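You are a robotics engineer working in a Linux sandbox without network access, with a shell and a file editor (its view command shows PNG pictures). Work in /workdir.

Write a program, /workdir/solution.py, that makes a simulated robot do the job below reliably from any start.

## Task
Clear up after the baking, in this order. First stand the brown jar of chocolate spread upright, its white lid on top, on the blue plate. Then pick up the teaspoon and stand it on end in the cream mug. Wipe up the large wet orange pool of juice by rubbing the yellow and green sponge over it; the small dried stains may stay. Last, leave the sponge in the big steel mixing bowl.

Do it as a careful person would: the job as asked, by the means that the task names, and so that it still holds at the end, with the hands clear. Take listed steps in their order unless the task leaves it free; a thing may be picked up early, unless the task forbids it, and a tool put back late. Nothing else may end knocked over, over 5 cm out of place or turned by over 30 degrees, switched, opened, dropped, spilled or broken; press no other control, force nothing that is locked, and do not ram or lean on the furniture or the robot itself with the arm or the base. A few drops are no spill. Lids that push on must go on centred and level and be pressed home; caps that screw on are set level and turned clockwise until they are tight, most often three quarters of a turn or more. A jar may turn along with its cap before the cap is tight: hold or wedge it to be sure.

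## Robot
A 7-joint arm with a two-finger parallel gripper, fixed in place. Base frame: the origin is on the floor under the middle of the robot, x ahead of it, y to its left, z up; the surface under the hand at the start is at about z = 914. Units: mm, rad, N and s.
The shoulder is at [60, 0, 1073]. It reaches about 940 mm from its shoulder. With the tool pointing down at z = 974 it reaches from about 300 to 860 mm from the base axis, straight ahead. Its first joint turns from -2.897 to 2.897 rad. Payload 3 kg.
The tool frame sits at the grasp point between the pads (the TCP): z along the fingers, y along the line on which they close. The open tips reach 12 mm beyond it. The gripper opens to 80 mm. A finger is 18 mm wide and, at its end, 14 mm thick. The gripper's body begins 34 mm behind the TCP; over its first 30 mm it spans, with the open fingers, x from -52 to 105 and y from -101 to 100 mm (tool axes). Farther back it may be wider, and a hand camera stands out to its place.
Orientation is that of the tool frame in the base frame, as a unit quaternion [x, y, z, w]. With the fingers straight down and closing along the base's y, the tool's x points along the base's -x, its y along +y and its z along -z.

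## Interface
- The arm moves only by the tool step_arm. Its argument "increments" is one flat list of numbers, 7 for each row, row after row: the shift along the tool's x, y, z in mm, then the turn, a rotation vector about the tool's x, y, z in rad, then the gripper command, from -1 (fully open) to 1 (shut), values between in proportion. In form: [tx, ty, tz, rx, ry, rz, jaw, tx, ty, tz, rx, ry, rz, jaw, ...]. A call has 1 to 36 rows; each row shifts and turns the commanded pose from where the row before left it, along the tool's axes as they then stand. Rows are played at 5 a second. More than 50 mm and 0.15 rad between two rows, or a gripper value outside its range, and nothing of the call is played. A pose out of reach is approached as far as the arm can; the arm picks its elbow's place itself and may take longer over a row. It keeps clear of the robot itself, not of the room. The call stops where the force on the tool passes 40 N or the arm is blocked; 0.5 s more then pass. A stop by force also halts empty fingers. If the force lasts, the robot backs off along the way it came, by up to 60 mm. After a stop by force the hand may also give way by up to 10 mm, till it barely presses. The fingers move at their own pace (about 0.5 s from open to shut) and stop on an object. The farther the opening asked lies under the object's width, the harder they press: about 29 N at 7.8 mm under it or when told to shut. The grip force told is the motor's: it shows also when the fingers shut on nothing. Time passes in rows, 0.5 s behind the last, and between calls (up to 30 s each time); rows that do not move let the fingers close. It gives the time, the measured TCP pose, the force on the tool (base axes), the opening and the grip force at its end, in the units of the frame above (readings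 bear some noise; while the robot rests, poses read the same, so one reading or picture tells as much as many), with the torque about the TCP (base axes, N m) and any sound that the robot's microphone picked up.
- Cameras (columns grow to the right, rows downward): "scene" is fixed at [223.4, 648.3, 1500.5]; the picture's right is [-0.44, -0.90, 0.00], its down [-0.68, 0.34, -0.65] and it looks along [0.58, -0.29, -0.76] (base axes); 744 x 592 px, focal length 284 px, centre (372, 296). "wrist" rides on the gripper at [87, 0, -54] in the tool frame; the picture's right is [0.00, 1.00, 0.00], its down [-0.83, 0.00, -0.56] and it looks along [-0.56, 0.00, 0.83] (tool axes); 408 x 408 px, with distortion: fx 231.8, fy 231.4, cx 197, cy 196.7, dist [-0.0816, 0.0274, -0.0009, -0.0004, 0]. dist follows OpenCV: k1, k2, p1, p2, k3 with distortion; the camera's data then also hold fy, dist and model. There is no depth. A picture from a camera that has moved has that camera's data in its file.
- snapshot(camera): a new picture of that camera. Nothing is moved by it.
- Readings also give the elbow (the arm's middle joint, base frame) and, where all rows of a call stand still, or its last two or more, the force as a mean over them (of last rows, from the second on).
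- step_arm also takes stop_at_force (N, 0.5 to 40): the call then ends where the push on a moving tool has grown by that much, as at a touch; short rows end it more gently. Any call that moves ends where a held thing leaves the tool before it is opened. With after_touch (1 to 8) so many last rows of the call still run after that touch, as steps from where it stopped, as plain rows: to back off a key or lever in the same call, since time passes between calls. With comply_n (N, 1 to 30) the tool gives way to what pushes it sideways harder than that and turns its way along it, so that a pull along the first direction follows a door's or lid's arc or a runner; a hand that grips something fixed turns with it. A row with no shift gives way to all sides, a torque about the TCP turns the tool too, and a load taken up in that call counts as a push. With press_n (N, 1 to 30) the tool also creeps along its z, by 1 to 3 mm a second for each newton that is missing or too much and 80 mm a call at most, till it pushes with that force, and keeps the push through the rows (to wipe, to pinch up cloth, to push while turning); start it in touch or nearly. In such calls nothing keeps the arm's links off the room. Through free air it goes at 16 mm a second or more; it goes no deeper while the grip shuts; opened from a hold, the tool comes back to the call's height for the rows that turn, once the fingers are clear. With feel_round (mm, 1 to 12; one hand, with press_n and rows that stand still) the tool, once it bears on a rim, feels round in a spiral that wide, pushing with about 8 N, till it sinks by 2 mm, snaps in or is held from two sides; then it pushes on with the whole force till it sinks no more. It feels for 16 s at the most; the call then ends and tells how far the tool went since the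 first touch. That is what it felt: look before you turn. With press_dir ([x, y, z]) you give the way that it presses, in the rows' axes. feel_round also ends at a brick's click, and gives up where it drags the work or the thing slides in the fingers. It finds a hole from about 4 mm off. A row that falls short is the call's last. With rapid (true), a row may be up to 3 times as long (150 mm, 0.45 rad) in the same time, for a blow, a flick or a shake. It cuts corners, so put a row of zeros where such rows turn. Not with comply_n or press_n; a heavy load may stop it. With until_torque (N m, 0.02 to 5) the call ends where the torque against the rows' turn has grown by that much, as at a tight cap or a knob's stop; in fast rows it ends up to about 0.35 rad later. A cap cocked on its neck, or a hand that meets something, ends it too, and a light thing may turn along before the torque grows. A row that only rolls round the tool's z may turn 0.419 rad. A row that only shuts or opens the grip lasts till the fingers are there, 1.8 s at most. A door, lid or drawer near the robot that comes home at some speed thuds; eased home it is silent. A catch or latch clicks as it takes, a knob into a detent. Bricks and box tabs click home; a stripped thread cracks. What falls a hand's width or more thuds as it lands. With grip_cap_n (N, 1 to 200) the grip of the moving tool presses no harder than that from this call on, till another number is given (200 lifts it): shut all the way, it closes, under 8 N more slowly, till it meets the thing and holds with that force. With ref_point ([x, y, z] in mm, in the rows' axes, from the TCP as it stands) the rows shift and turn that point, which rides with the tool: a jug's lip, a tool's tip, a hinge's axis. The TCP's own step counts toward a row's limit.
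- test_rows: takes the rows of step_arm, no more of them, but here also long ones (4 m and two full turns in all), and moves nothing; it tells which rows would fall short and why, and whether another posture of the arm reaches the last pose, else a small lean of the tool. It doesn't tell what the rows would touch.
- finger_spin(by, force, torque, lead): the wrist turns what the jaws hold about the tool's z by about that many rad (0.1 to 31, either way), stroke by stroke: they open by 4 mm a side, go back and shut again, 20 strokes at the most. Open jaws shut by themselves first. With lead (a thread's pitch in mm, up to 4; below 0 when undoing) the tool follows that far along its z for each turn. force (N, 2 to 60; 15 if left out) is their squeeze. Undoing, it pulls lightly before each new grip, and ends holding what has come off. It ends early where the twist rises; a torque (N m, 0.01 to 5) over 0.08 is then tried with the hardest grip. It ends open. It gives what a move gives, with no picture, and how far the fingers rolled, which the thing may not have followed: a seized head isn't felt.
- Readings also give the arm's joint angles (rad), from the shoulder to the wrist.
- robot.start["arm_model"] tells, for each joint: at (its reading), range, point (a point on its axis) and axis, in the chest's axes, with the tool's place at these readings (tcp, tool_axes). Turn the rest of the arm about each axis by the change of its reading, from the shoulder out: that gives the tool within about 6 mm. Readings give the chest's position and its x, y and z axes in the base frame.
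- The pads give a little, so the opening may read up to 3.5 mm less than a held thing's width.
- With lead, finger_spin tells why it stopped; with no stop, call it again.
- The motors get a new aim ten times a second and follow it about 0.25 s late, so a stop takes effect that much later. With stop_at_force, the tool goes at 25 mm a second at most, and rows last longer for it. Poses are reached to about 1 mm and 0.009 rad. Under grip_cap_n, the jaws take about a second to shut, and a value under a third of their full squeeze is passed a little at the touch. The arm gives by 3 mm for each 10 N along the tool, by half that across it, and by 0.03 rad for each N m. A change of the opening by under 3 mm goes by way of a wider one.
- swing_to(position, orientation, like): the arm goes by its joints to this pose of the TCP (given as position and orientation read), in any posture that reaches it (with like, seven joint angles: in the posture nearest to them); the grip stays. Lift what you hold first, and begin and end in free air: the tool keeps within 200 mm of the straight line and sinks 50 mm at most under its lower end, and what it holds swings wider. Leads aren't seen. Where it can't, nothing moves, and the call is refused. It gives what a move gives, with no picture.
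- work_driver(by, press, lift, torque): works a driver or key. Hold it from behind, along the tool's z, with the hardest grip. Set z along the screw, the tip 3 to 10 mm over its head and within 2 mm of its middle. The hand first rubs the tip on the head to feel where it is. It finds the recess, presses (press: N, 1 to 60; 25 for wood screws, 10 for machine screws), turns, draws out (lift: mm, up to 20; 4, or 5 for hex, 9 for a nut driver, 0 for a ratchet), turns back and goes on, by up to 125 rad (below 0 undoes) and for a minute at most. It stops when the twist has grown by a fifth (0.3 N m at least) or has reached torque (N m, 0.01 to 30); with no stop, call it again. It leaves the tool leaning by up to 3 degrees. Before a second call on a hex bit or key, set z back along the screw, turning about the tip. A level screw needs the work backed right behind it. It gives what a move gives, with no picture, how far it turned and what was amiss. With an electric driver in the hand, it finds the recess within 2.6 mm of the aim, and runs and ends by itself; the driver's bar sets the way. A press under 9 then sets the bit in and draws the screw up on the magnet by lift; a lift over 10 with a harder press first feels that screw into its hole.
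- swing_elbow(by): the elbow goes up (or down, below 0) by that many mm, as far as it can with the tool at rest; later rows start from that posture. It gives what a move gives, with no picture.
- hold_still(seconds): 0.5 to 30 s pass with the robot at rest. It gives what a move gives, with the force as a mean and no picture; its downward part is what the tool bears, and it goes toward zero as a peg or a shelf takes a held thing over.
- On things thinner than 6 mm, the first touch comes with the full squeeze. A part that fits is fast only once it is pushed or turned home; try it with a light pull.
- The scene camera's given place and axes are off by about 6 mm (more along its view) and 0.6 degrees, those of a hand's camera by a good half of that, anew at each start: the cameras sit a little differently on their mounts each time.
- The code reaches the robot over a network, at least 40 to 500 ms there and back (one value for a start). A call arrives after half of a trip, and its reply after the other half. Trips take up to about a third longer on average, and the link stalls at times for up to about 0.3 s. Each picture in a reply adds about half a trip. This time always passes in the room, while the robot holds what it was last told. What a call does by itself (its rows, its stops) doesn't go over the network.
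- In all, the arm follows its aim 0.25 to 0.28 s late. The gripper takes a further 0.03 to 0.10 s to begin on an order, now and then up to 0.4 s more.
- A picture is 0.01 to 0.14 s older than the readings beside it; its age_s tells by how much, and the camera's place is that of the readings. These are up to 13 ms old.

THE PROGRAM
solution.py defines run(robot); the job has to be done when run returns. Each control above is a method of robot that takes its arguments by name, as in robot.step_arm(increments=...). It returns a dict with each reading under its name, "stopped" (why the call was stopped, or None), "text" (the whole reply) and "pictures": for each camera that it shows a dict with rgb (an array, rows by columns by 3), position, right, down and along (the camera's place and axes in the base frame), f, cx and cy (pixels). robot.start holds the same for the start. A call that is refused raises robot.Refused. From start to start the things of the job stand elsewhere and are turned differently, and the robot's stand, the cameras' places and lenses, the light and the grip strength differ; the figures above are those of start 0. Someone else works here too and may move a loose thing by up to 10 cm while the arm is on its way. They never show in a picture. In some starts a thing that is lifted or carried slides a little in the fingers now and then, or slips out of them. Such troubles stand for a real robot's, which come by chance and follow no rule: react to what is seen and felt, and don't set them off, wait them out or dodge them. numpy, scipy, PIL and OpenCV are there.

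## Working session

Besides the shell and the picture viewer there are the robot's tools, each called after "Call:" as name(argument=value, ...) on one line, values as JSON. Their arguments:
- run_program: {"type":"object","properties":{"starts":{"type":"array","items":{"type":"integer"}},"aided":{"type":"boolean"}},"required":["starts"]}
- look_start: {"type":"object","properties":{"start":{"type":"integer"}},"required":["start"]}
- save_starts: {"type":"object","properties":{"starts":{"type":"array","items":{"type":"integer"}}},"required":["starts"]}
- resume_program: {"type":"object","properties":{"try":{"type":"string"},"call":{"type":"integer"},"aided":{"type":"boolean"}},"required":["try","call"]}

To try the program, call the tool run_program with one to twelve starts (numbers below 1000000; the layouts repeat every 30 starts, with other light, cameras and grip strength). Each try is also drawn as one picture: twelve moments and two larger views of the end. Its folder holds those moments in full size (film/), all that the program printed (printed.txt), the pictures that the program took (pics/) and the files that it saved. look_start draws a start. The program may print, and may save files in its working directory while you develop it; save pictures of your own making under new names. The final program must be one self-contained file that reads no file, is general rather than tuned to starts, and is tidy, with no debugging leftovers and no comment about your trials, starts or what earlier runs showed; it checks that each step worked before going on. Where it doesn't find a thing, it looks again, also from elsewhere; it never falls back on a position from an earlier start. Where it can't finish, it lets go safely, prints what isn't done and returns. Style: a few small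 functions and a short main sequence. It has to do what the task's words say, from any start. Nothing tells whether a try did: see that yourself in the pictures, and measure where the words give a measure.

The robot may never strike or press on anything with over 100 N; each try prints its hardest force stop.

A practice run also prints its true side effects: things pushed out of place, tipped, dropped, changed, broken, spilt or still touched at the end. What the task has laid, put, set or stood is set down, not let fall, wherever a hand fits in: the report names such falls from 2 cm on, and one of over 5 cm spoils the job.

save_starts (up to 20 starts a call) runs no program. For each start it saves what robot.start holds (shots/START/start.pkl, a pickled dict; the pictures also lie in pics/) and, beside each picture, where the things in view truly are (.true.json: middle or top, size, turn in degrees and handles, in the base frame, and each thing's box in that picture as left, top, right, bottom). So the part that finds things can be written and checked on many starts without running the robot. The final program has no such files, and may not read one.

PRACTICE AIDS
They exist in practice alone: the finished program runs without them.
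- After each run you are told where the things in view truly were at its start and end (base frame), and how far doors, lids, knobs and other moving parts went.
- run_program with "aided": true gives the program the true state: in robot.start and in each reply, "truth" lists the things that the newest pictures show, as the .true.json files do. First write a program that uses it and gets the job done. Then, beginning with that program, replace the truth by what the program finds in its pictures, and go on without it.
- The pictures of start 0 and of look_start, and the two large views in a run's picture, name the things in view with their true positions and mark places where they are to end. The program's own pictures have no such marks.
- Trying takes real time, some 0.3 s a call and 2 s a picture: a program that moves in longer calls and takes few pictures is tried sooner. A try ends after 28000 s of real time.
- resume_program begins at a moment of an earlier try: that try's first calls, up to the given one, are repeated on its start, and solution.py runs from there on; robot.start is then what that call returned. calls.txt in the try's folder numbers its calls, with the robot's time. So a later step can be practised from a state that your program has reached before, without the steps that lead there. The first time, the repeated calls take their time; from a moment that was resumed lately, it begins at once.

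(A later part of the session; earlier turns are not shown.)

```bash
cd /workdir; cat dev/p3_plan.py
```

```text
# ---------------------------------------------------------------- planning

# way leads down to the grip and leaves the hand so much room; tip and axis are the spoon's, in the tool's axes.
Grip = namedtuple("Grip", "room way opening tip axis", defaults=(None, None))


def hand_boxes(opening):
    """The hand as boxes (low corner, high corner) in the tool's axes."""
    gap = opening / 2
    return np.array([
        [[-10, gap, -8], [10, gap + 16, 12]], [[-10, -gap - 16, -8], [10, -gap, 12]],
        [[-11, gap, -34], [11, gap + 28, -8]], [[-11, -gap - 28, -34], [11, -gap, -8]],
        [[-22, -102, -60], [22, 102, -34]], [[-32, -104, -105], [32, 104, -60]],
        [[-53, -30, -105], [-30, 30, -55]], [[72, -18, -88], [112, 18, -48]],
        [[30, -10, -125], [95, 10, -72]], [[-55, -55, -290], [55, 55, -105]]], float)


def corners_of(box):
    return np.array(list(product(*box.T)))


def box_gap(pose, boxes, points):
    """The least distance between the points and boxes that ride with the tool."""
    local = (points - pose[:3]) @ axes(pose)
    local = local[np.linalg.norm(local - [0, 0, -120], axis=1) < 260][:, None]
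    outside = np.maximum(np.maximum(boxes[:, 0] - local, local - boxes[:, 1]), 0)
    return np.sqrt((outside ** 2).sum(axis=2).min(initial=1e4))


def forearm(pose):
    """Roughly where the elbow and the wrist are, with the elbow up; None if the arm can't take the pose."""
    along = axes(pose)[:, 2]
    flange = pose[:3] - 207 * along
    across = heading(bearing(flange) + np.pi / 2)
    side = np.cross(across, along)
    wrist = flange + 88 * side / np.linalg.norm(side)
    span = np.linalg.norm(wrist - SHOULDER)
    if not 250 < span < 712:
        return None
    out = (wrist - SHOULDER) / span
    ahead = (span ** 2 + 327 ** 2 - 393 ** 2) / (2 * span)
    elbow = SHOULDER + ahead * out + np.sqrt(327 ** 2 - ahead ** 2) * np.cross(out, across)
    bend = np.arctan2(np.cross(wrist - elbow, along) @ across, (wrist - elbow) @ along) - 0.21
    return (elbow, wrist) if bend > -0.48 else None


def room(poses, opening, points):
    """How much room the hand and the forearm have at these poses; below zero if one is out of reach."""
    least = 100.0
    for pose in poses:
        joints = forearm(pose)
        if joints is None:
            return -50.0
        elbow, wrist = joints
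        bone = elbow - wrist
        share = np.clip((points - wrist) @ bone / (bone @ bone), 0, 1)
        beside = np.linalg.norm(points - wrist - share[:, None] * bone, axis=1).min() - 70
        least = min(least, beside, box_gap(pose, hand_boxes(opening), points))
    return least


def wall(centre, radius, top, foot_radius=None):
    """Points on the side of a round thing that stands on the counter."""
    points = []
    for z in np.arange(top, COUNTER, -10.0):
        share = np.sqrt((z - COUNTER) / (top - COUNTER))
        r = radius if foot_radius is None else foot_radius + (radius - foot_radius) * share
        points += [[*(centre[:2] + r * heading(a)[:2]), z] for a in np.arange(0, 2 * np.pi, 9 / r)]
    return np.array(points)


def way_down(pose, opening, points):
    """The roomiest way down to the pose, as (room, poses from the top)."""
    low = [shifted(pose, 25 * UP), pose]
    gap, ways = room(low, opening, points), []
    for drift in [np.zeros(3)] + [50 * heading(a) for a in np.arange(6) * np.pi / 3]:
        high = [shifted(pose, 110 * UP + drift), shifted(pose, 80 * UP + drift), shifted(pose, 50 * UP + drift / 2)]
        ways.append((min(gap, room(high, opening, points)), high + low))
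        if gap <= 0 or ways[-1][0] >= min(gap, ENOUGH_ROOM):
            break
    return max(ways, key=lambda way: way[0])


def spoon_grip(spoon, back, lean, points, flip=0.0, skew=0.0):
    """A grip this far behind the spoon's middle; with a skew the closing fingers turn the spoon into line."""
    point = np.r_[spoon[:2], COUNTER + 7] - back * heading(spoon[2])
    tips = 12 * np.cos(lean) + 9 * abs(np.sin(lean))
    pose = pose_at(point, COUNTER + tips + 1, spoon[2] + skew + flip, lean)
    axis = axes(pose).T @ heading(spoon[2] + skew)
    tip = axes(pose).T @ (point - pose[:3]) + (SPOON_LENGTH / 2 + back) * axis
    opening = SPOON_OPENING + 30 * skew ** 2
    return Grip(*way_down(pose, opening, points), opening, tip, axis)


def spoon_stands(mug, tip, axis, points):
    """Ways to stand the held spoon in the mug, as (merit, poses from over the mug into it), the best first."""
    stands = []
    for turn, slope, rise in product((0, 0.3, -0.3, 0.6, -0.6), (0.0, 0.15, 0.3), (0, 10)):
        outward = bearing(mug) + turn
        pose = pose_at(mug, 0, outward + np.pi, slope - np.arctan2(axis[0], axis[2]))
        foot = np.r_[mug[:2], MUG_FLOOR + rise] - 40 * slope * heading(outward)
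        pose[:3] = foot - axes(pose) @ tip
        over = shifted(pose, np.r_[mug[:2], MUG_RIM + 25] - foot)
        gap = room([pose, (pose + over) / 2, over], 30, points)
        stands.append((min(gap, ENOUGH_ROOM) - 0.5 * rise - 8 * slope - 3 * abs(turn), [over, pose]))
    return sorted(stands, key=lambda stand: -stand[0])


def best_first(rated):
    return [plan for _, plan in sorted(rated, key=lambda pair: -pair[0])]


def grips_to_stand(spoon, mug, points):
    """Slanted grips on the handle from which the spoon can be stood in the mug, the best first."""
    rated = []
    for lean, back in product((0.7, 0.55, 0.4), (34.0, 42.0)):
        grip = spoon_grip(spoon, back, lean, points)
        if grip.room >= ENOUGH_ROOM:
            merit = spoon_stands(mug, grip.tip, grip.axis, points)[0][0] - wrist_strain(grip.way[-1])
            if merit > 2:
                rated.append((merit + 0.3 * min(grip.room, 30) - 5 * abs(lean - 0.55) - 0.15 * back, grip))
    return best_first(rated)


def grips_to_shift(spoon, points):
    """Any grips that get the spoon out of a tight place, the best first."""
    rated = []
    for askew in (0.0, 0.35, 0.7, 1.0):
        for back, lean, flip, skew in product((28, 45, 15, 0, 56), (0, 0.3, -0.3), (0, np.pi), {askew, -askew}):
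            grip = spoon_grip(spoon, back, lean, points, flip, skew)
            strain = 10 * abs(lean) + 12 * askew + 0.2 * abs(back - 32) + wrist_strain(grip.way[-1])
            if grip.room > 0:
                rated.append((1.5 * min(grip.room, ENOUGH_ROOM + 3) - strain, grip))
        if any(grip.room > ENOUGH_ROOM for _, grip in rated):
            break
    return best_first(rated)


def wrist_strain(pose):
    """A cost that grows as the last joint nears its stops."""
    return 25 * max(0.0, abs(twist_of(pose) - 0.8) - 2.2) ** 2


def free_place(things, flat, grip, points):
    """The pose that lays the held spoon down between the given things, with room for a slanted grip."""
    tip, axis = grip.tip, grip.axis
    lean = np.arctan2(axis[2] * np.sign(axis[0]), abs(axis[0]))
    flip = 0.0 if axis[0] > 0 else np.pi
    shares = np.random.default_rng(0).dirichlet(np.full(len(things), 0.7), 60)
    places = []
    for centre, turn in product(shares @ np.array([thing[:2] for thing in things]), np.arange(-2.4, 1.7, 0.8)):
        spoon = np.r_[centre, bearing(centre) + np.pi - turn]
        along = centre + np.linspace(-70, 70, 5)[:, None] * heading(spoon[2])[:2]
        gap = np.linalg.norm(flat[:, None] - along, axis=2).min() - 20
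        if gap > 10:
            pose = pose_at(centre, 0, spoon[2] + flip, lean)
            pose[:3] = np.r_[along[-1], COUNTER + 7] - axes(pose) @ tip
            gap = min(gap, room([pose, shifted(pose, 80 * UP)], SPOON_OPENING, points), 40)
            places.append((min(gap, spoon_grip(spoon, 34, 0.55, points).room) - wrist_strain(pose), pose))
    if not places:
        raise Trouble("there is no free place on the counter")
    return max(places, key=lambda place: place[0])[1]


def sponge_grips(sponge, points):
    """Grips across the sponge, the best first."""
    rated = []
    for flip, lean, along in product((0, np.pi), (0, 0.25, -0.25, 0.5), (0, 15, -15)):
        pose = pose_at(np.r_[sponge[:2], 0] + along * heading(sponge[2]), COUNTER + 22, sponge[2] + flip, lean)
        grip = Grip(*way_down(pose, 80, points), 80)
        if grip.room > 0:
            rated.append((min(grip.room, ENOUGH_ROOM) - 20 * abs(lean) - 0.25 * abs(along) - wrist_strain(pose), grip))
    return best_first(rated)


def wiping_yaw(spots, points):
    """The hand's yaw that leaves it most room while it rubs over the spots."""
    def merit(twist):
        yaw = bearing(spots.mean(axis=0)) + np.pi + twist
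        poses = [pose_at(spot, z, yaw) for spot in spots for z in (COUNTER + 20, COUNTER + 90)]
        return min(room(poses, 40, points), 30) - 2 * abs(twist - 0.5), yaw
    return max(map(merit, np.arange(-1.25, 2.8, 0.25)))[1]


def overlook(point, aside=0.0):
    """A pose from which the hand's camera looks down on the point."""
    reach, outward = apart(point, SHOULDER), bearing(point)
    spot = SHOULDER + np.clip(reach, 350, 660) * heading(outward) + aside * heading(outward + np.pi / 2)
    return ducked(pose_at(spot, COUNTER + 300, None, -0.4 * ramp(reach, 500, 700)))


def wiping_lanes(spots, crosswise):
    """The turning points of a zigzag over the spots."""
    centre = spots.mean(axis=0)
    angle = np.radians(cv2.minAreaRect(spots[:, :2].astype(np.float32))[2]) + crosswise * np.pi / 2
    along, across = heading(angle), heading(angle + np.pi / 2)
    ends, sides = (spots - centre) @ along, (spots - centre) @ across
    lanes = np.linspace(0.75 * sides.min(), 0.75 * sides.max(), int(np.ptp(sides) / 40) + 2)
    return np.array([centre + lane * across + 0.9 * end * along
                     for k, lane in enumerate(lanes) for end in (ends.min(), ends.max())[::(-1) ** k]])
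```

```bash
cd /workdir; cat dev/p4_job.py; cat dev/harness.py; cat dev/build.sh; cat dev/spy.sh
```

```text
# ---------------------------------------------------------------- the job

SWEEP = ((380, 325, -0.22), (520, 315, -0.18), (450, 355, 0), (520, 315, 0.18), (380, 325, 0.22))  # reach, rise, turn
SEEN_FROM_AFAR = ("jar", "bowl", "plate", "sponge")


class Kitchen:
    """The arm, its cameras and what they have shown so far."""

    def __init__(self, robot):
        self.robot, self.arm = robot, Arm(robot)
        self.mount = np.zeros(6)
        self.places, self.clutter, self.pool = {}, None, None
        self.way_back, self.failed_grips = None, []
        self.sides = cycle((0, 100, -100, 40, 140, -60))

    def look(self):
        position, frame = self.arm.measured()
        fingers = [corners_of(box) @ frame.T + position for box in hand_boxes(self.arm.state["width"])[:5]]
        return View(self.robot.snapshot(camera="wrist")["pictures"]["wrist"], self.mount, fingers)

    def sweep(self, outward):
        """Five views of the counter in one direction from the shoulder, and the middle of what they show."""
        views = []
        for reach, rise, turn in SWEEP:
            self.arm.travel(pose_at(SHOULDER + reach * heading(outward + turn), COUNTER + rise, None, -0.1))
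            views.append(self.look())
        return views, SHOULDER + 640 * heading(outward)

    def see(self, thing, views, near, half=140):
        """The thing's place if the views show it near the point, else None."""
        place, score = locate(views, thing, near, half)
        if score < thing.least:
            return None
        self.places[thing.name] = place
        return place

    def guesses(self, thing):
        """Where the thing may be: where it was, then where the scene camera and sweeps of the hand show it."""
        if thing.name in self.places:
            yield self.places[thing.name]
        tried, outward = [], bearing(self.places.get(thing.name, self.arm.pose))
        for turn, from_afar in product((0, -0.6, 0.6, -1.2, 1.2), (True, False)):
            if not from_afar:
                views, centre = self.sweep(np.clip(outward + turn, -1.4, 1.9))
                place, score = locate(views, thing, centre, 400, tried)
            elif thing.name in SEEN_FROM_AFAR:
                view = View(self.robot.snapshot(camera="scene")["pictures"]["scene"])
                place, score = locate([view], thing, SHOULDER + [300, 0, 0], 800, tried)
            else:
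                continue
            if score > 0.85 * thing.least:
                tried.append(place)
                yield place

    def find(self, thing, aside=0.0):
        """Look down on the thing; gives its place and that view."""
        for guess in self.guesses(thing):
            for _ in range(2):
                self.arm.travel(overlook(guess, aside))
                view = self.look()
                place = self.see(thing, [view], guess)
                if place is None:
                    break
                if apart(place, guess) < 60:
                    return place, view
                guess = place
        raise Trouble(f"the {thing.name} is nowhere to be seen")

    def survey(self):
        """Look over the work place, for the things and for the clutter between them."""
        sponge = self.find(SPONGE)[0]
        views, centre = self.sweep(bearing(0.75 * sponge + 0.25 * self.places.get("bowl", sponge)))
        for thing in (SPOON, MUG, POOL):
            self.see(thing._replace(least=0.85 * thing.least), views, centre, 400)
        for thing in (MUG, POOL, BOWL):
            if thing.name not in self.places or thing is MUG:
                self.find(thing)
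        self.clutter = standing_points(views, centre)
        for name, radius in (("sponge", 75), ("mug", MUG_RADIUS + 14), ("bowl", BOWL_RADIUS + 15)):
            known = np.linalg.norm(self.clutter[:, :2] - self.places[name][:2], axis=1) < radius
            self.clutter = self.clutter[~known | (name == "sponge") & (self.clutter[:, 2] > SPONGE.z + 10)]

    def obstacles(self, for_spoon):
        """Points on all that the hand must keep clear of, in its work with the spoon or else with the sponge."""
        places = self.places
        points = [self.clutter, wall(places["bowl"], BOWL_RADIUS + 1, BOWL_RIM, 55),
                  wall(places["plate"], PLATE_RADIUS, PLATE_RIM), wall(places["jar"], LID_RADIUS + 5, JAR.z + 2),
                  wall(places["mug"], MUG_RADIUS, MUG_RIM)]
        if for_spoon:
            points += [wall(end, 35, SPONGE.z) for end in placed([[-17, 0, 0], [17, 0, 0]], places["sponge"])]
        else:
            points.append(wall(places["mug"], MUG_RADIUS + 18, MUG_RIM + 45, 0))
        return np.vstack(points)

    def reach_for(self, thing, grips):
        """Come down to just over the thing by the best grip that has not failed before, and give that grip.

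        The hand looks twice on its way whether the thing still lies there.
        """
        arm, place = self.arm, self.places[thing.name]
        if not grips:
            raise Trouble(f"there is no room to grip the {thing.name}")
        grip = min(grips, key=lambda grip: sum(alike(grip.way[-1], pose) for pose in self.failed_grips))
        self.failed_grips.append(grip.way[-1])
        arm.grip(grip.opening)
        arm.travel(grip.way[0])
        seen, score = locate([self.look()], thing, place, 60)
        if score < 0.75 * thing.least or apart(seen, place) > 15 or abs(np.sin(seen[2] - place[2])) > 0.15:
            raise Trouble(f"the {thing.name} is not where it was")
        way = [shifted(pose, (seen - place) * [1, 1, 0]) for pose in grip.way]
        self.way_back = way[::-1]
        if any(arm.feel(pose, 6) for pose in way[1:-1]):
            raise Trouble(f"the hand met something over the {thing.name}")
        if match([self.look()], thing, seen, 8, seen[2] + np.array([-0.05, 0, 0.05]), 1.5)[1] < 0.45 * thing.least:
            raise Trouble(f"the {thing.name} is no longer under the hand")
        return grip._replace(way=way)

    def lift(self):
        """Lift what has just been gripped."""
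        self.failed_grips = self.failed_grips[:-1]
        self.back_out()

    def back_out(self):
        """Leave a low place by the way that led there."""
        self.arm.move(*[pose for pose in self.way_back if pose[2] > self.arm.pose[2] + 5] or [self.arm.pose], step=25)

    def let_go(self):
        """Put what the hand holds back where it was taken, and get the hand clear."""
        arm = self.arm
        if arm.holds():
            if apart(arm.pose, self.way_back[0]) > 10 or arm.pose[2] > self.way_back[-1][2]:
                arm.travel(self.way_back[-1])
            any(arm.feel(pose, 4) for pose in self.way_back[::-1] if pose[2] < arm.pose[2])
            arm.release(min(80, max(SPOON_OPENING, 2.2 * arm.state["width"])))
        else:
            arm.release(max(30, arm.state["width"]))
        if self.way_back and apart(arm.pose, self.way_back[0]) < 60:
            self.back_out()


def grip_jar(kitchen):
    """Take the jar by its lid. The looks from three sides also show how the hand's camera sits."""
    arm, views = kitchen.arm, []
    arm.grip(80)
    place, view = kitchen.find(JAR)
    kitchen.see(BOWL, [view], place)
    for rise, twist in ((170, 0.0), (120, 1.5), (80, -1.5)):
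        arm.move(pose_at(place, JAR.z + rise, bearing(place) + np.pi + twist))
        views.append(kitchen.look())
    lid, mount, agreed = fit_lid(views, np.r_[place[:2], JAR.z], kitchen.mount, 1.0)
    if agreed > 0.6:
        kitchen.mount = mount
        arm.move(pose_at(lid, lid[2] + 80), pose_at(lid, lid[2] + 34))
        lid, _, agreed = fit_lid([kitchen.look()], lid, mount, 0.01)
    if agreed <= 0.6:
        raise Trouble("the jar's lid did not show clearly")
    kitchen.way_back = [pose_at(lid, lid[2] + rise) for rise in (-13, 30, 125)]
    arm.move(pose_at(lid, lid[2] + 22))
    if arm.feel(kitchen.way_back[0], 8):
        raise Trouble("a finger met the jar's lid")
    if not 66 < arm.grip(0) < 78:
        raise Trouble("the fingers did not get the jar's lid")
    kitchen.back_out()


def stand_jar_on_plate(kitchen):
    arm = kitchen.arm
    plate = kitchen.find(PLATE)[0]
    grip_jar(kitchen)
    height, standing = arm.pose[2], PLATE_FLOOR + JAR_HEIGHT - 13
    for _ in range(4):
        arm.move(*arc(arm.pose, pose_at(plate, height), 30), pose_at(plate, standing + 60), step=30)
        seen = kitchen.see(PLATE, [kitchen.look()], plate)
        if seen is not None and apart(seen, plate) < 20:
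            arm.move(pose_at(seen, standing + 25), step=20)
            seen = kitchen.see(PLATE, [kitchen.look()], plate)
            if seen is not None and apart(seen, arm.pose) < 12:
                break
        arm.move(pose_at(arm.pose, height))
        plate = kitchen.find(PLATE)[0] if seen is None else seen
    else:
        raise Trouble("the plate does not stay in its place")
    if not arm.feel(pose_at(arm.pose, standing - 10), 4, 3) or not arm.holds():
        raise Trouble("the jar did not touch down on the plate")
    arm.grip(80)
    arm.move(shifted(arm.pose, 130 * UP))
    views = [kitchen.look()]
    jar, plate = (kitchen.see(thing, views, arm.pose) for thing in (JAR, PLATE))
    if jar is None or plate is None or apart(jar, plate) > 25:
        raise Trouble("the jar is not seen in the middle of the plate")


def held_spoon(arm, views, tip, axis):
    """The spoon's tip and axis in the tool's axes, as the views show them."""
    sides = (0,) if arm.state["width"] > 4.2 else (1, -1)
    tip, axis, score = max((fit_held_spoon(views, *arm.measured(), tip, axis, side) for side in sides),
                           key=lambda fit: fit[2])
    if score < 0.38:
        raise Trouble("the spoon does not lie well in the fingers")
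    return tip, axis


def grip_spoon(kitchen):
    """Pick the spoon up; gives the grip, and whether it can stand the spoon in the mug."""
    arm = kitchen.arm
    spoon, view = kitchen.find(SPOON)
    kitchen.see(SPONGE, [view], kitchen.places["sponge"])
    points = kitchen.obstacles(True)
    direct = grips_to_stand(spoon, kitchen.places["mug"], points)
    grip = kitchen.reach_for(SPOON, direct or grips_to_shift(spoon, points))
    if not arm.touch_down(grip.way[-1]):
        raise Trouble("the fingertips did not touch down beside the spoon")
    for opening in np.arange(grip.opening - 10, 10, -10):
        arm.grip(opening)
    if not 1 < arm.grip(0) < 11:
        arm.release(grip.opening)
        raise Trouble("the fingers did not get the spoon's handle")
    kitchen.lift()
    return grip, bool(direct)


def shift_spoon(kitchen, grip):
    """Lay the spoon down where there is room for a better grip."""
    arm, places, points = kitchen.arm, kitchen.places, kitchen.obstacles(True)
    flat = np.unique(np.vstack([points, wall(places["pool"], 65, COUNTER + 1)])[:, :2].round(), axis=0)
    pose = free_place([places[name] for name in ("spoon", "mug", "sponge", "pool")], flat, grip, points)
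    arm.travel(shifted(pose, 50 * UP))
    arm.touch_down(pose)
    position, frame = arm.measured()
    places["spoon"] = position + frame @ (grip.tip - grip.axis * SPOON_LENGTH / 2)
    arm.release(SPOON_OPENING)
    arm.move(shifted(arm.pose, 80 * UP))


def lower_spoon(kitchen, tip, axis):
    """Lower the spoon's tip to the floor of the mug; False if the mug or the spoon was not where expected."""
    arm = kitchen.arm
    mug, view = kitchen.find(MUG, 100)
    tip, axis = held_spoon(arm, [view], tip, axis)
    for _ in range(3):
        merit, (over, pose) = spoon_stands(mug, tip, axis, kitchen.obstacles(True))[0]
        if merit < -8:
            raise Trouble("there is no room to stand the spoon in the mug")
        arm.move(shifted(over, 30 * UP - 30 * heading(bearing(mug))), duck=True)
        views = [kitchen.look()]
        arm.move(over, duck=True)
        planned, (tip, axis) = tip, held_spoon(arm, views + [kitchen.look()], tip, axis)
        if np.linalg.norm(tip - planned) < 8:
            break
    kitchen.places["spoon"] = mug
    if not arm.feel((over + pose) / 2, 2.5):
        seen = match([kitchen.look()], MUG, mug, 12, [0.0], 1.5)[1] > 0.55 * MUG.least
        if seen and arm.feel(shifted(pose, -20 * UP), 2.5, 3) and arm.holds() and arm.pose[2] < pose[2] + 18:
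            return True
    arm.move(over, step=20)
    return False


def spoon_in_mug(kitchen):
    """Whether the spoon was last had at the mug, and two looks from different sides show its handle there."""
    if apart(kitchen.places.get("spoon", SHOULDER), kitchen.places["mug"]) > MUG_RADIUS:
        return False
    views = [kitchen.find(MUG, next(kitchen.sides))[1] for _ in range(2)]
    return handle_score(views, kitchen.places["mug"]) > 0.3


def stand_spoon_in_mug(kitchen):
    arm = kitchen.arm
    if kitchen.clutter is None:
        kitchen.survey()
    elif spoon_in_mug(kitchen):
        return
    grip, direct = grip_spoon(kitchen)
    if not direct:
        shift_spoon(kitchen, grip)
        grip, direct = grip_spoon(kitchen)
    if not direct or not any(lower_spoon(kitchen, grip.tip, grip.axis) for _ in range(3)):
        raise Trouble("the spoon did not go into the mug")
    arm.grip(30)
    arm.move(shifted(arm.pose, -70 * axes(arm.pose)[:, 2]), step=15)
    arm.move(shifted(arm.pose, 60 * UP), duck=True)
    if not spoon_in_mug(kitchen):
        raise Trouble("the spoon's handle is not seen over the mug")


def hold_sponge(kitchen):
    arm = kitchen.arm
    if not arm.holds():
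        grip = kitchen.reach_for(SPONGE, sponge_grips(kitchen.find(SPONGE)[0], kitchen.obstacles(False)))
        arm.feel(grip.way[-1], 5)
        arm.grip(36)
        kitchen.lift()
    if not arm.holds():
        raise Trouble("the fingers did not get the sponge")


def rub(arm, lanes, points):
    start = pose_at(lanes[0], COUNTER + 50, wiping_yaw(lanes, points))
    arm.travel(start)
    if not arm.feel(shifted(start, -36 * UP), 4, 3):
        raise Trouble("the sponge did not touch the counter")
    corners = [np.r_[lane[:2], arm.pose[2:]] for lane in lanes]
    rubbed = arm.follow([pose for a, b in zip(corners, corners[1:]) for pose in line(a, b, 15)], press_n=6)
    arm.move(shifted(arm.pose, 60 * UP), step=20)
    if not rubbed or not arm.holds():
        raise Trouble("the rubbing was broken off")


def wipe_pool(kitchen):
    arm = kitchen.arm
    if kitchen.pool is None:
        place, view = kitchen.find(POOL)
        spots = wet_spots(view, place)
        if len(spots) < 500:
            raise Trouble("the pool's outline did not show clearly")
        kitchen.pool = spots
    hold_sponge(kitchen)
    for crosswise in (False, True):
        rub(arm, wiping_lanes(kitchen.pool, crosswise), kitchen.obstacles(False))
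    centre = kitchen.pool.mean(axis=0)
    arm.travel(overlook(centre))
    grid = patch(centre, 100, COUNTER, 2.0)
    around = cKDTree(kitchen.pool).query(grid)[0] < 15
    if 4 * np.sum(around & (from_above([kitchen.look()], orange, grid)[0] > 0.5)) > 60:
        raise Trouble("some juice is left")


def leave_sponge_in_bowl(kitchen):
    arm = kitchen.arm
    hold_sponge(kitchen)
    bowl = kitchen.find(BOWL)[0]
    arm.move(pose_at(bowl, BOWL_RIM + 110), duck=True)
    if match([kitchen.look()], BOWL, bowl, 12, [0.0], 2.0)[1] < 0.8 * BOWL.least:
        raise Trouble("the bowl is not where it was")
    arm.move(pose_at(bowl, BOWL_RIM + 20))
    if not arm.feel(pose_at(bowl, BOWL_FLOOR + 12), 4, 4) or arm.pose[2] > BOWL_FLOOR + 45:
        arm.move(pose_at(bowl, BOWL_RIM + 60))
        raise Trouble("the sponge did not touch down on the bowl's floor")
    arm.grip(80)
    arm.move(pose_at(bowl, BOWL_RIM + 20), overlook(bowl), step=25)
    if kitchen.see(SPONGE._replace(z=BOWL_FLOOR + SPONGE_HEIGHT, least=0.35), [kitchen.look()], bowl, 60) is None:
        raise Trouble("the sponge is not seen in the bowl")


def persist(kitchen, step, tries=12):
    """Try the step till it works; after each failed try the hand lets go and gets clear."""
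    for _ in range(tries):
        try:
            step(kitchen)
            return True
        except (Trouble, kitchen.robot.Refused) as trouble:
            print(f"{step.__name__}: {trouble}")
        with suppress(Trouble, kitchen.robot.Refused):
            kitchen.let_go()
    return False


def run(robot):
    kitchen = Kitchen(robot)
    steps = [stand_jar_on_plate, stand_spoon_in_mug, wipe_pool, leave_sponge_in_bowl]
    while steps and persist(kitchen, steps[0]):
        steps.pop(0)
    print("Not done: " + ", ".join(step.__name__.replace("_", " ") for step in steps) if steps else "All done.")


# ---- development harness (not part of the final program)
import pickle,sys,traceback
np.set_printoptions(suppress=True,precision=2)
_job=run;_F=None
def note(*a): print('   #',*a,file=_F,flush=True)
def _who(n):
    fr=sys._getframe(n);who=[]
    while fr and len(who)<6 and fr.f_code.co_name not in('persist','run','<module>'):
        if fr.f_code.co_name not in('call','follow','<genexpr>','wrapped'): who.append(fr.f_code.co_name)
        fr=fr.f_back
    return who
class Spy:
    def __init__(s,robot): s.r=robot;s.start=robot.start;s.Refused=robot.Refused;s.n=0;s.T={};s.pics=[];s.state=robot.start;s.upd(robot.start)
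    def upd(s,r):
        for x in r.get('truth',[]):
            if x['name']=='side plate' and 'side plate' in s.T and apart(x['centre'],s.T['side plate']['centre'])>150: continue
            s.T[x['name']]=x
    def __getattr__(s,name):
        def call(**k):
            s.n+=1;who=_who(1)
            try: r=getattr(s.r,name)(**k)
            except Exception as e: print(s.n,name,'REFUSED',e,'@',*who,file=_F,flush=True);raise
            s.upd(r)
            if 'position' in r:
                s.state={a:b for a,b in r.items() if a not in('truth','pictures')}
                extra=[l[:110] for l in r['text'].split('\n') if l.split(':')[0] not in('time','position','orientation','ft_force','mean force','wrist_torque','width','grasp_force','joint angles','elbow','chest position','chest axes',"joints allow a turn about the tool's z of")]
                extra=[l for l in extra if not l.startswith('stops so far')];extra=['TOUCH' if 'as much as was asked' in l else l for l in extra]
                print(s.n,name[:5],r['time'],[round(x) for x in r['position']],'F',r['ft_force'],'w',r['width'],r['grasp_force'],'q',[round(x,1) for x in r['joint angles']],*extra,'@',*who,file=_F,flush=True)
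            else:
                print(s.n,name,k.get('camera',''),r['text'][:90] if name=='test_rows' else '','@',*who,file=_F,flush=True)
                for c,p in r['pictures'].items(): s.pics.append((f'{s.n} '+' '.join(who),p,dict(s.T),s.state))
            return r
        return call
def _wrap(name,show):
    f=globals()[name]
    def wrapped(*a,**k):
        r=f(*a,**k);t=show(a,r)
        if t: note(name,t)
        return r
    globals()[name]=wrapped
def _err(n,p):
    t=_K[-1].robot.T.get({'jar':'lid','bowl':'steel mixing bowl','plate':'side plate','spoon':'teaspoon'}.get(n,n))
    if not t: return ''
    c=np.array(t['centre'])
    if n=='mug': d=(np.array(t['handles'][0])-c)*[1,1,0];c=c-19*d/np.linalg.norm(d)
    return f'err {apart(c,p):.0f}'
_wrap('locate',lambda a,r:f'{a[1].name} n={len(a[0])} {r[0]} score {r[1]:.2f} {_err(a[1].name,r[0])}')
_wrap('match',lambda a,r:None if 'locate' in _who(3)[:1] else f'{a[1].name} off {r[0][:2]-a[2][:2]} score {r[1]:.2f}')
_wrap('fit_lid',lambda a,r:f'{r[0]} {r[1][:3]} agreed {r[2]:.2f}')
_wrap('fit_held_spoon',lambda a,r:f'side {a[5]} tip {r[0]} was {a[3]} true {_tip(a[1],a[2])} score {r[2]:.2f}')
def _tip(p,R):
    t=_K[-1].robot.T.get('teaspoon')
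    if t: c=np.array(t['centre']);d=c-t['handles'][0];return R.T@(c+70*d/np.linalg.norm(d)-p)
_wrap('handle_score',lambda a,r:f'score {r:.2f}')
_wrap('grips_to_stand',lambda a,r:f'{len(r)} {(r[0].way[-1],int(r[0].room),r[0].opening) if r else ""}')
_wrap('grips_to_shift',lambda a,r:f'{len(r)} {(r[0].way[-1],int(r[0].room),r[0].opening) if r else ""}')
_wrap('sponge_grips',lambda a,r:f'{len(r)} {(r[0].way[-1],int(r[0].room)) if r else ""}')
_wrap('spoon_stands',lambda a,r:None if 'grips_to_stand' in _who(3)[:1] else f'merit {r[0][0]:.1f} {r[0][1][1]}')
_wrap('free_place',lambda a,r:f'{r}')
_wrap('wet_spots',lambda a,r:f'area {4*len(r)}')
_K=[]
_init=Kitchen.__init__
def _kinit(s,r): _init(s,r);_K.append(s)
Kitchen.__init__=_kinit
_tinit=Trouble.__init__
def _ti(s,*a): _tinit(s,*a);note('TROUBLE',*a)
Trouble.__init__=_ti
def run(robot):
    global _F
    _F=open('spy.txt','w');robot=Spy(robot)
    try: _job(robot)
    except Exception: print(traceback.format_exc()[-700:])
    finally:
        k=_K[-1];print('t',robot.state['time'],'calls',robot.n)
        pickle.dump(dict(pics=[(t,{**p,'rgb':cv2.imencode('.png',p['rgb'])[1]},T,s) for t,p,T,s in robot.pics],mount=k.mount,places=k.places,clutter=k.clutter,pool=k.pool),open('log.pkl','wb'))
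#!/bin/sh
# build.sh [dev] : solution.py from the parts; with "dev" the logging harness is appended
cd /workdir/dev
cat p1_arm.py p2_see.py p3_plan.py p4_job.py > ../solution.py
[ "$1" = dev ] && cat harness.py >> ../solution.py
cd .. && python3 -c "import solution" && wc -l solution.py
#!/bin/sh
# spy.sh run from to : compact log
sed 's/ q \[[^]]*\]//; s/ stand_[a-z_]*$//; s/ F \[[^]]*\]//; s/; the commanded pose is now the measured one//' /workdir/runs/$1/spy.txt | grep -v ' snapshot ' | awk -v a=${2:-0} -v b=${3:-9999} '{ if ($1+0>0) n=$1+0; if (n>=a && n<=b) print }' | cut -c1-170
```

```bash
cd /workdir; ls; ls dev; ls runs | tail -40
```

```text
__pycache__
dev
pics
runs
shots
solution.py
start0
aid.py
aided_main.py
build.sh
exp1.py
harness.py
lg.py
m.png
mont.py
mounts.pkl
old
p1_arm.py
p2_see.py
p3_plan.py
p4_job.py
pm.py
pv.py
spy.sh
st.py
t1.py
t10.py
t11.py
t12.py
t13.py
t14.py
t15.py
t16.py
t17.py
t18.py
t19.py
t2.py
t20.py
t21.py
t3.py
t4.py
t5.py
t6.py
t7.py
t8.py
t9.py
t_col.py
tmp_plan.py
tr.py
util.py
vv.py
003_start0
004_start5
005_start1
006_start32
006_start33
006_start34
006_start36
006_start37
006_start38
006_start39
006_start40
006_start41
006_start42
007_start35
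007_start5
008_start100
008_start101
009_start101
009_start102
009_start103
009_start104
009_start105
009_start106
009_start107
009_start108
010_start101
010_start109
010_start110
010_start111
010_start112
010_start113
010_start114
010_start115
010_start116
010_start117
010_start118
010_start39
```

```bash
cd /workdir/dev; cat vv.py pv.py t19.py t21.py aid.py util.py tr.py; ../dev/spy.sh 010_start113 0 40
```

```text
# dev helpers: load the parts, build views from logs
import sys,time,pickle
for part in ('p1_arm','p2_see','p3_plan','p4_job','aid'):
    try: exec(compile(open(f'/workdir/dev/{part}.py').read(),part,'exec'))
    except FileNotFoundError: pass
from lg import log,show
from util import load,truth,mont
np.set_printoptions(suppress=True,linewidth=200,precision=2)
RUNS=[('004',5),('005',1)]+[('006',s) for s in (32,33,34,36,37,38,39,40,41,42)]
def mk(p,st=None,mount=np.zeros(6)):
    if p['rgb'].shape[0]!=408 and 'dist' not in p or st is None: return View(p)
    if np.linalg.norm(p['position']-st['position'])>110: return View(p)
    R=Rotation.from_quat(st['orientation']).as_matrix()
    return View(p,mount,[corners_of(b)@R.T+st['position'] for b in hand_boxes(st['width'])[:5]])
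def gray(a,lo=0,hi=1): return np.repeat((np.clip((a-lo)/(hi-lo),0,1)*255).astype(np.uint8)[:,:,None],3,2)
def poolc(T):
    b=T['steel mixing bowl'];return np.r_[(np.array(b['centre'])+290*heading(np.radians(b['yaw']+180)))[:2],914]
try: MOUNT=pickle.load(open('/workdir/dev/mounts.pkl','rb'))
except: pass
def views(r,s,*tags): return [(mk(p,st,MOUNT[s]),T,st,tag) for tag,p,T,st in log(r,s) if tag in tags]
# pv.py run calls cols scale -> m.png of the logged pictures whose call numbers are given (a-b or a,b,c)
import sys,pickle,cv2
from lg import show
def pics(run):
    L=pickle.load(open(f'/workdir/runs/{run}/log.pkl','rb'))
    return [(t,{**p,'rgb':cv2.imdecode(p['rgb'],1)},T,s) for t,p,T,s in L['pics']],L
if __name__=='__main__':
    P,_=pics(sys.argv[1]);sel=set()
    for part in sys.argv[2].split(','):
        a,*b=part.split('-');sel|=set(range(int(a),int((b or [a])[0])+1))
    show([(t[:26],p['rgb'] if p['rgb'].shape[0]==408 else cv2.resize(p['rgb'][:,76:668],(408,408))) for t,p,T,s in P if int(t.split()[0]) in sel],int(sys.argv[3]),float(sys.argv[4]))
from vv import *
from util import truth
import collections,json,glob
rng=np.random.default_rng(int(sys.argv[1]));res=collections.Counter()
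def alltruth(s):
    T={}
    for f in glob.glob(f'/workdir/shots/{s}/pics/*.true.json'):
        d=json.load(open(f));d=d if isinstance(d,list) else d.get('things',d)
        for x in d: T.setdefault(x['name'],x)
    return T
t0=time.time()
for s in range(int(sys.argv[1]),30,2):
    T=alltruth(s)
    if not all(n in T for n in('teaspoon','mug','sponge','steel mixing bowl')): print('skip',s);continue
    P=true_points(T);sp0=true_spoon(T);b=T['steel mixing bowl']['centre'];n=0
    while n<6:
        sp=sp0+rng.uniform(50,100)*heading(rng.uniform(0,7));pts=sp[:2]+np.linspace(-70,70,15)[:,None]*heading(sp[2])[:2]
        if cKDTree(P[:,:2]).query(pts)[0].min()<20 or np.linalg.norm(pts-b[:2],axis=1).min()<140 or apart(sp,true_sponge(T))<50: continue
        n+=1;g=grips_to_stand(sp,true_mug(T),P);k='direct'
        if not g:
            g=grips_to_shift(sp,P);k='none' if not g else 'skew%.0f %s'%(g[0].opening,'tight' if g[0].room<6 else '')
            if not g or g[0].room<6: print(s,k,'bowl %.0f mug %.0f sponge %.0f'%(apart(sp,b),apart(sp,true_mug(T)),apart(sp,true_sponge(T))))
        res[k]+=1
print(res,time.time()-t0)
from vv import *
from pv import pics
out=[]
P,L=pics('010_start39')
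for t,p,T,st in P:
    if t.split()[0] in('148','181','215'): out.append((t[:3],p['rgb']))
def plan(run,c,half=300):
    P,L=pics(run);V=[mk(p,st,L['mount']) for t,p,T,st in P if 'sweep survey' in t]
    g=patch(c,half,COUNTER,1.5);W=[read(v.free,v.project(g))[...,None] for v in V]
    im=(sum(w*np.dstack([read(v.picture['rgb'][...,k],v.project(g)) for k in range(3)]) for v,w in zip(V,W))/(sum(W)+1e-6)).astype(np.uint8).copy()
    C=L['clutter'];C=C[np.argsort(C[:,2])]
    for q in C: cv2.circle(im,tuple(int(x) for x in (q[:2]-g[0,0,:2])/1.5),2,(int(min(255,(q[2]-914)*2)),int(max(0,255-(q[2]-914)*2)),255),-1)
    return cv2.resize(im,(408,408))
out+=[('118',plan('010_start118',[300,600])),('116',plan('010_start116',[400,450]))]
P,L=pics('010_start118');out+=[(t[:3],p['rgb']) for t,p,T,st in P if t.split()[0]=='107']
show(out,3,1)
def true_points(T, skip=()):
    b=T['steel mixing bowl'];a=np.radians(b['yaw']+90);c=np.array(b['centre'][:2])
    cf=lambda u,v:c+u*heading(a)[:2]+v*heading(a+np.pi/2)[:2]
    P=[wall(c,130,1039,55)]
    for u,v,r,h in[(145,476,26,45),(220,476,26,45),(210,561,37,110),(170,660,51,125),(240,-40,100,20),(480,300,40,92),(554,151,40,280)]:
        P.append(wall(cf(u,v),r,COUNTER+h))
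    m=true_mug(T);P.append(wall(m,39,1009));h=np.array(T['mug']['handles'][0])
    d=(h-m)[:2]/73
    for k in(48,58,70):P.append(wall(m[:2]+k*d,7,1000))
    if 'sponge' not in skip:
        s=true_sponge(T)
        for k in(-18,18):P.append(wall(s[:2]+k*heading(s[2])[:2],36,946))
    return np.vstack(P)
def true_sponge(T):
    c=np.array(T['sponge']['corners'])[:,:2];e=[c[1]-c[0],c[2]-c[1]];e=max(e,key=np.linalg.norm)
    return np.r_[T['sponge']['centre'][:2],np.arctan2(e[1],e[0])]
def true_spoon(T): return np.r_[T['teaspoon']['centre'][:2],np.radians(T['teaspoon']['yaw'])]
def true_mug(T):
    m=np.array(T['mug']['centre']);d=(np.array(T['mug']['handles'][0])-m)*[1,1,0];return m-19*d/np.linalg.norm(d)
import json,pickle,numpy as np,cv2
def load(s): return pickle.load(open(f'/workdir/shots/{s}/start.pkl','rb'))
def truth(s):
    T={}
    for c in('scene','wrist'):
        for x in json.load(open(f'/workdir/shots/{s}/pics/000_{c}.true.json'))['things']: T.setdefault(x['name'],x)
    return T
def cframe(s):
    b=truth(s)['steel mixing bowl'];a=np.radians(b['yaw']+90)
    R=np.array([[np.cos(a),np.sin(a),0],[-np.sin(a),np.cos(a),0],[0,0,1]]);c=np.array([*b['centre'][:2],0])
    return R,c
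def ray(p,u,v):
    d=p['along']+p['right']*(u-p['cx'])/p['f']+p['down']*(v-p['cy'])/p['f'];return p['position'],d/np.linalg.norm(d)
def tri(obs):
    A=np.zeros((3,3));b=np.zeros(3);L=[]
    for s,u,v in obs:
        R,c=cframe(s);o,d=ray(load(s)['pictures']['scene'],u,v);o=R@(o-c);d=R@d
        M=np.eye(3)-np.outer(d,d);A+=M;b+=M@o;L.append((M,o))
    x=np.linalg.solve(A,b);return x.round(),[round(np.linalg.norm(M@(x-o))) for M,o in L]
def mont(ims,cols):
    h=max(i.shape[0] for i in ims);w=max(i.shape[1] for i in ims)
    rows=(len(ims)+cols-1)//cols
    o=np.zeros((rows*h,cols*w,3),np.uint8)
    for k,i in enumerate(ims): o[k//cols*h:k//cols*h+i.shape[0],k%cols*w:k%cols*w+i.shape[1]]=i
    return o
# tr.py run names a b : truth of things at the logged pictures, when it changes
import sys
from pv import pics
P,_=pics(sys.argv[1]);prev={}
for t,p,T,st in P:
    if not int(sys.argv[3])<=int(t.split()[0])<=int(sys.argv[4]): continue
    for n in sys.argv[2].split(','):
        if n in T:
            v=(T[n]['centre'],T[n].get('yaw'),T[n].get('tilt'))
            if v!=prev.get(n): print(t[:40],n,*v)
            prev[n]=v
   # locate plate n=1 [674.5 417.    0. ] score 0.92 err 21
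2 step_ 3.2 [-98, 400, 1224] w 80.0 0.1 @ move travel find
3 swing 6.8 [416, 241, 1224] w 80.0 0.1 @ swing travel find
4 step_ 9.0 [604, 371, 1208] w 80.0 0.1 @ move travel find
   # locate plate n=1 [694.5 406.    0. ] score 0.98 err 5
6 step_ 11.1 [606, 370, 1209] w 80.0 0.1 @ grip grip_jar
   # locate jar n=1 [310.5 477.5   0. ] score 0.94 err 12
8 step_ 14.7 [312, 478, 1214] w 80.0 0.1 @ move travel find grip_jar
   # locate jar n=1 [320. 472.   0.] score 0.95 err 2
   # locate bowl n=1 [321.  474.5   0. ] score 0.60 err 5
10 step_ 16.5 [320, 472, 1202] w 80.0 0.0 @ move grip_jar
12 step_ 20.4 [321, 471, 1150] w 80.0 0.0 @ move grip_jar
14 step_ 26.8 [320, 472, 1110] w 80.0 0.1 @ move grip_jar
   # fit_lid [ 319.8   470.51 1030.88] [-0.92 -0.04 -0.74] agreed 1.00
16 step_ 31.1 [320, 470, 1066] w 80.0 0.0 @ move grip_jar
   # fit_lid [ 319.95  470.52 1030.64] [-0.92 -0.04 -0.74] agreed 0.98
18 step_ 32.7 [320, 471, 1052] w 80.0 0.0 @ move grip_jar
19 step_ 35.0 [319, 471, 1016] w 80.0 0.0 @ feel grip_jar
20 step_ 37.3 [320, 470, 1016] w 73.3 29.3 @ grip grip_jar
21 step_ 39.4 [319, 470, 1158] w 73.3 28.6 @ move back_out grip_jar
22 step_ 43.8 [684, 410, 1156] w 73.3 29.1 out of reach, approached as far as the arm can: row 16 (row 16: the arm is stretched; short by 12.0 mm and 0.0 @ move
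   # TROUBLE the arm stopped on its way (out of reach)
23 step_ 48.4 [317, 469, 1159] w 73.3 28.8 @ move travel let_go
24 step_ 50.2 [321, 471, 1156] w 73.3 28.9 @ feel let_go
25 step_ 54.9 [321, 470, 1060] w 73.3 29.0 @ feel let_go
26 step_ 57.3 [320, 470, 1033] w 73.3 29.2 TOUCH @ feel let_go
27 step_ 58.8 [320, 470, 1034] w 79.9 0.2 @ grip release let_go
28 step_ 60.8 [320, 472, 1156] w 79.9 0.1 @ move back_out let_go
29 step_ 63.9 [616, 356, 1207] w 79.9 0.0 @ move travel find
   # locate plate n=1 [692.  404.5   0. ] score 0.97 err 2
31 step_ 66.0 [617, 356, 1207] w 79.9 0.1 @ grip grip_jar
32 step_ 69.1 [318, 472, 1217] w 79.9 0.1 @ move travel find grip_jar
   # locate jar n=1 [320. 468.   0.] score 0.73 err 2
   # locate bowl n=1 [292.5 513.    0. ] score 0.17 err 162
34 step_ 70.9 [320, 468, 1203] w 79.9 0.1 @ move grip_jar
36 step_ 74.7 [320, 467, 1149] w 79.9 0.0 @ move grip_jar
38 step_ 81.1 [320, 468, 1109] w 79.9 0.0 @ move grip_jar
   # fit_lid [ 321.29  470.18 1030.33] [-1.05  1.84 -4.12] agreed 0.89
40 step_ 85.4 [322, 469, 1064] w 79.9 0.1 @ move grip_jar
   # fit_lid [ 321.37  469.63 1030.96] [-1.05  1.84 -4.12] agreed 0.96
```

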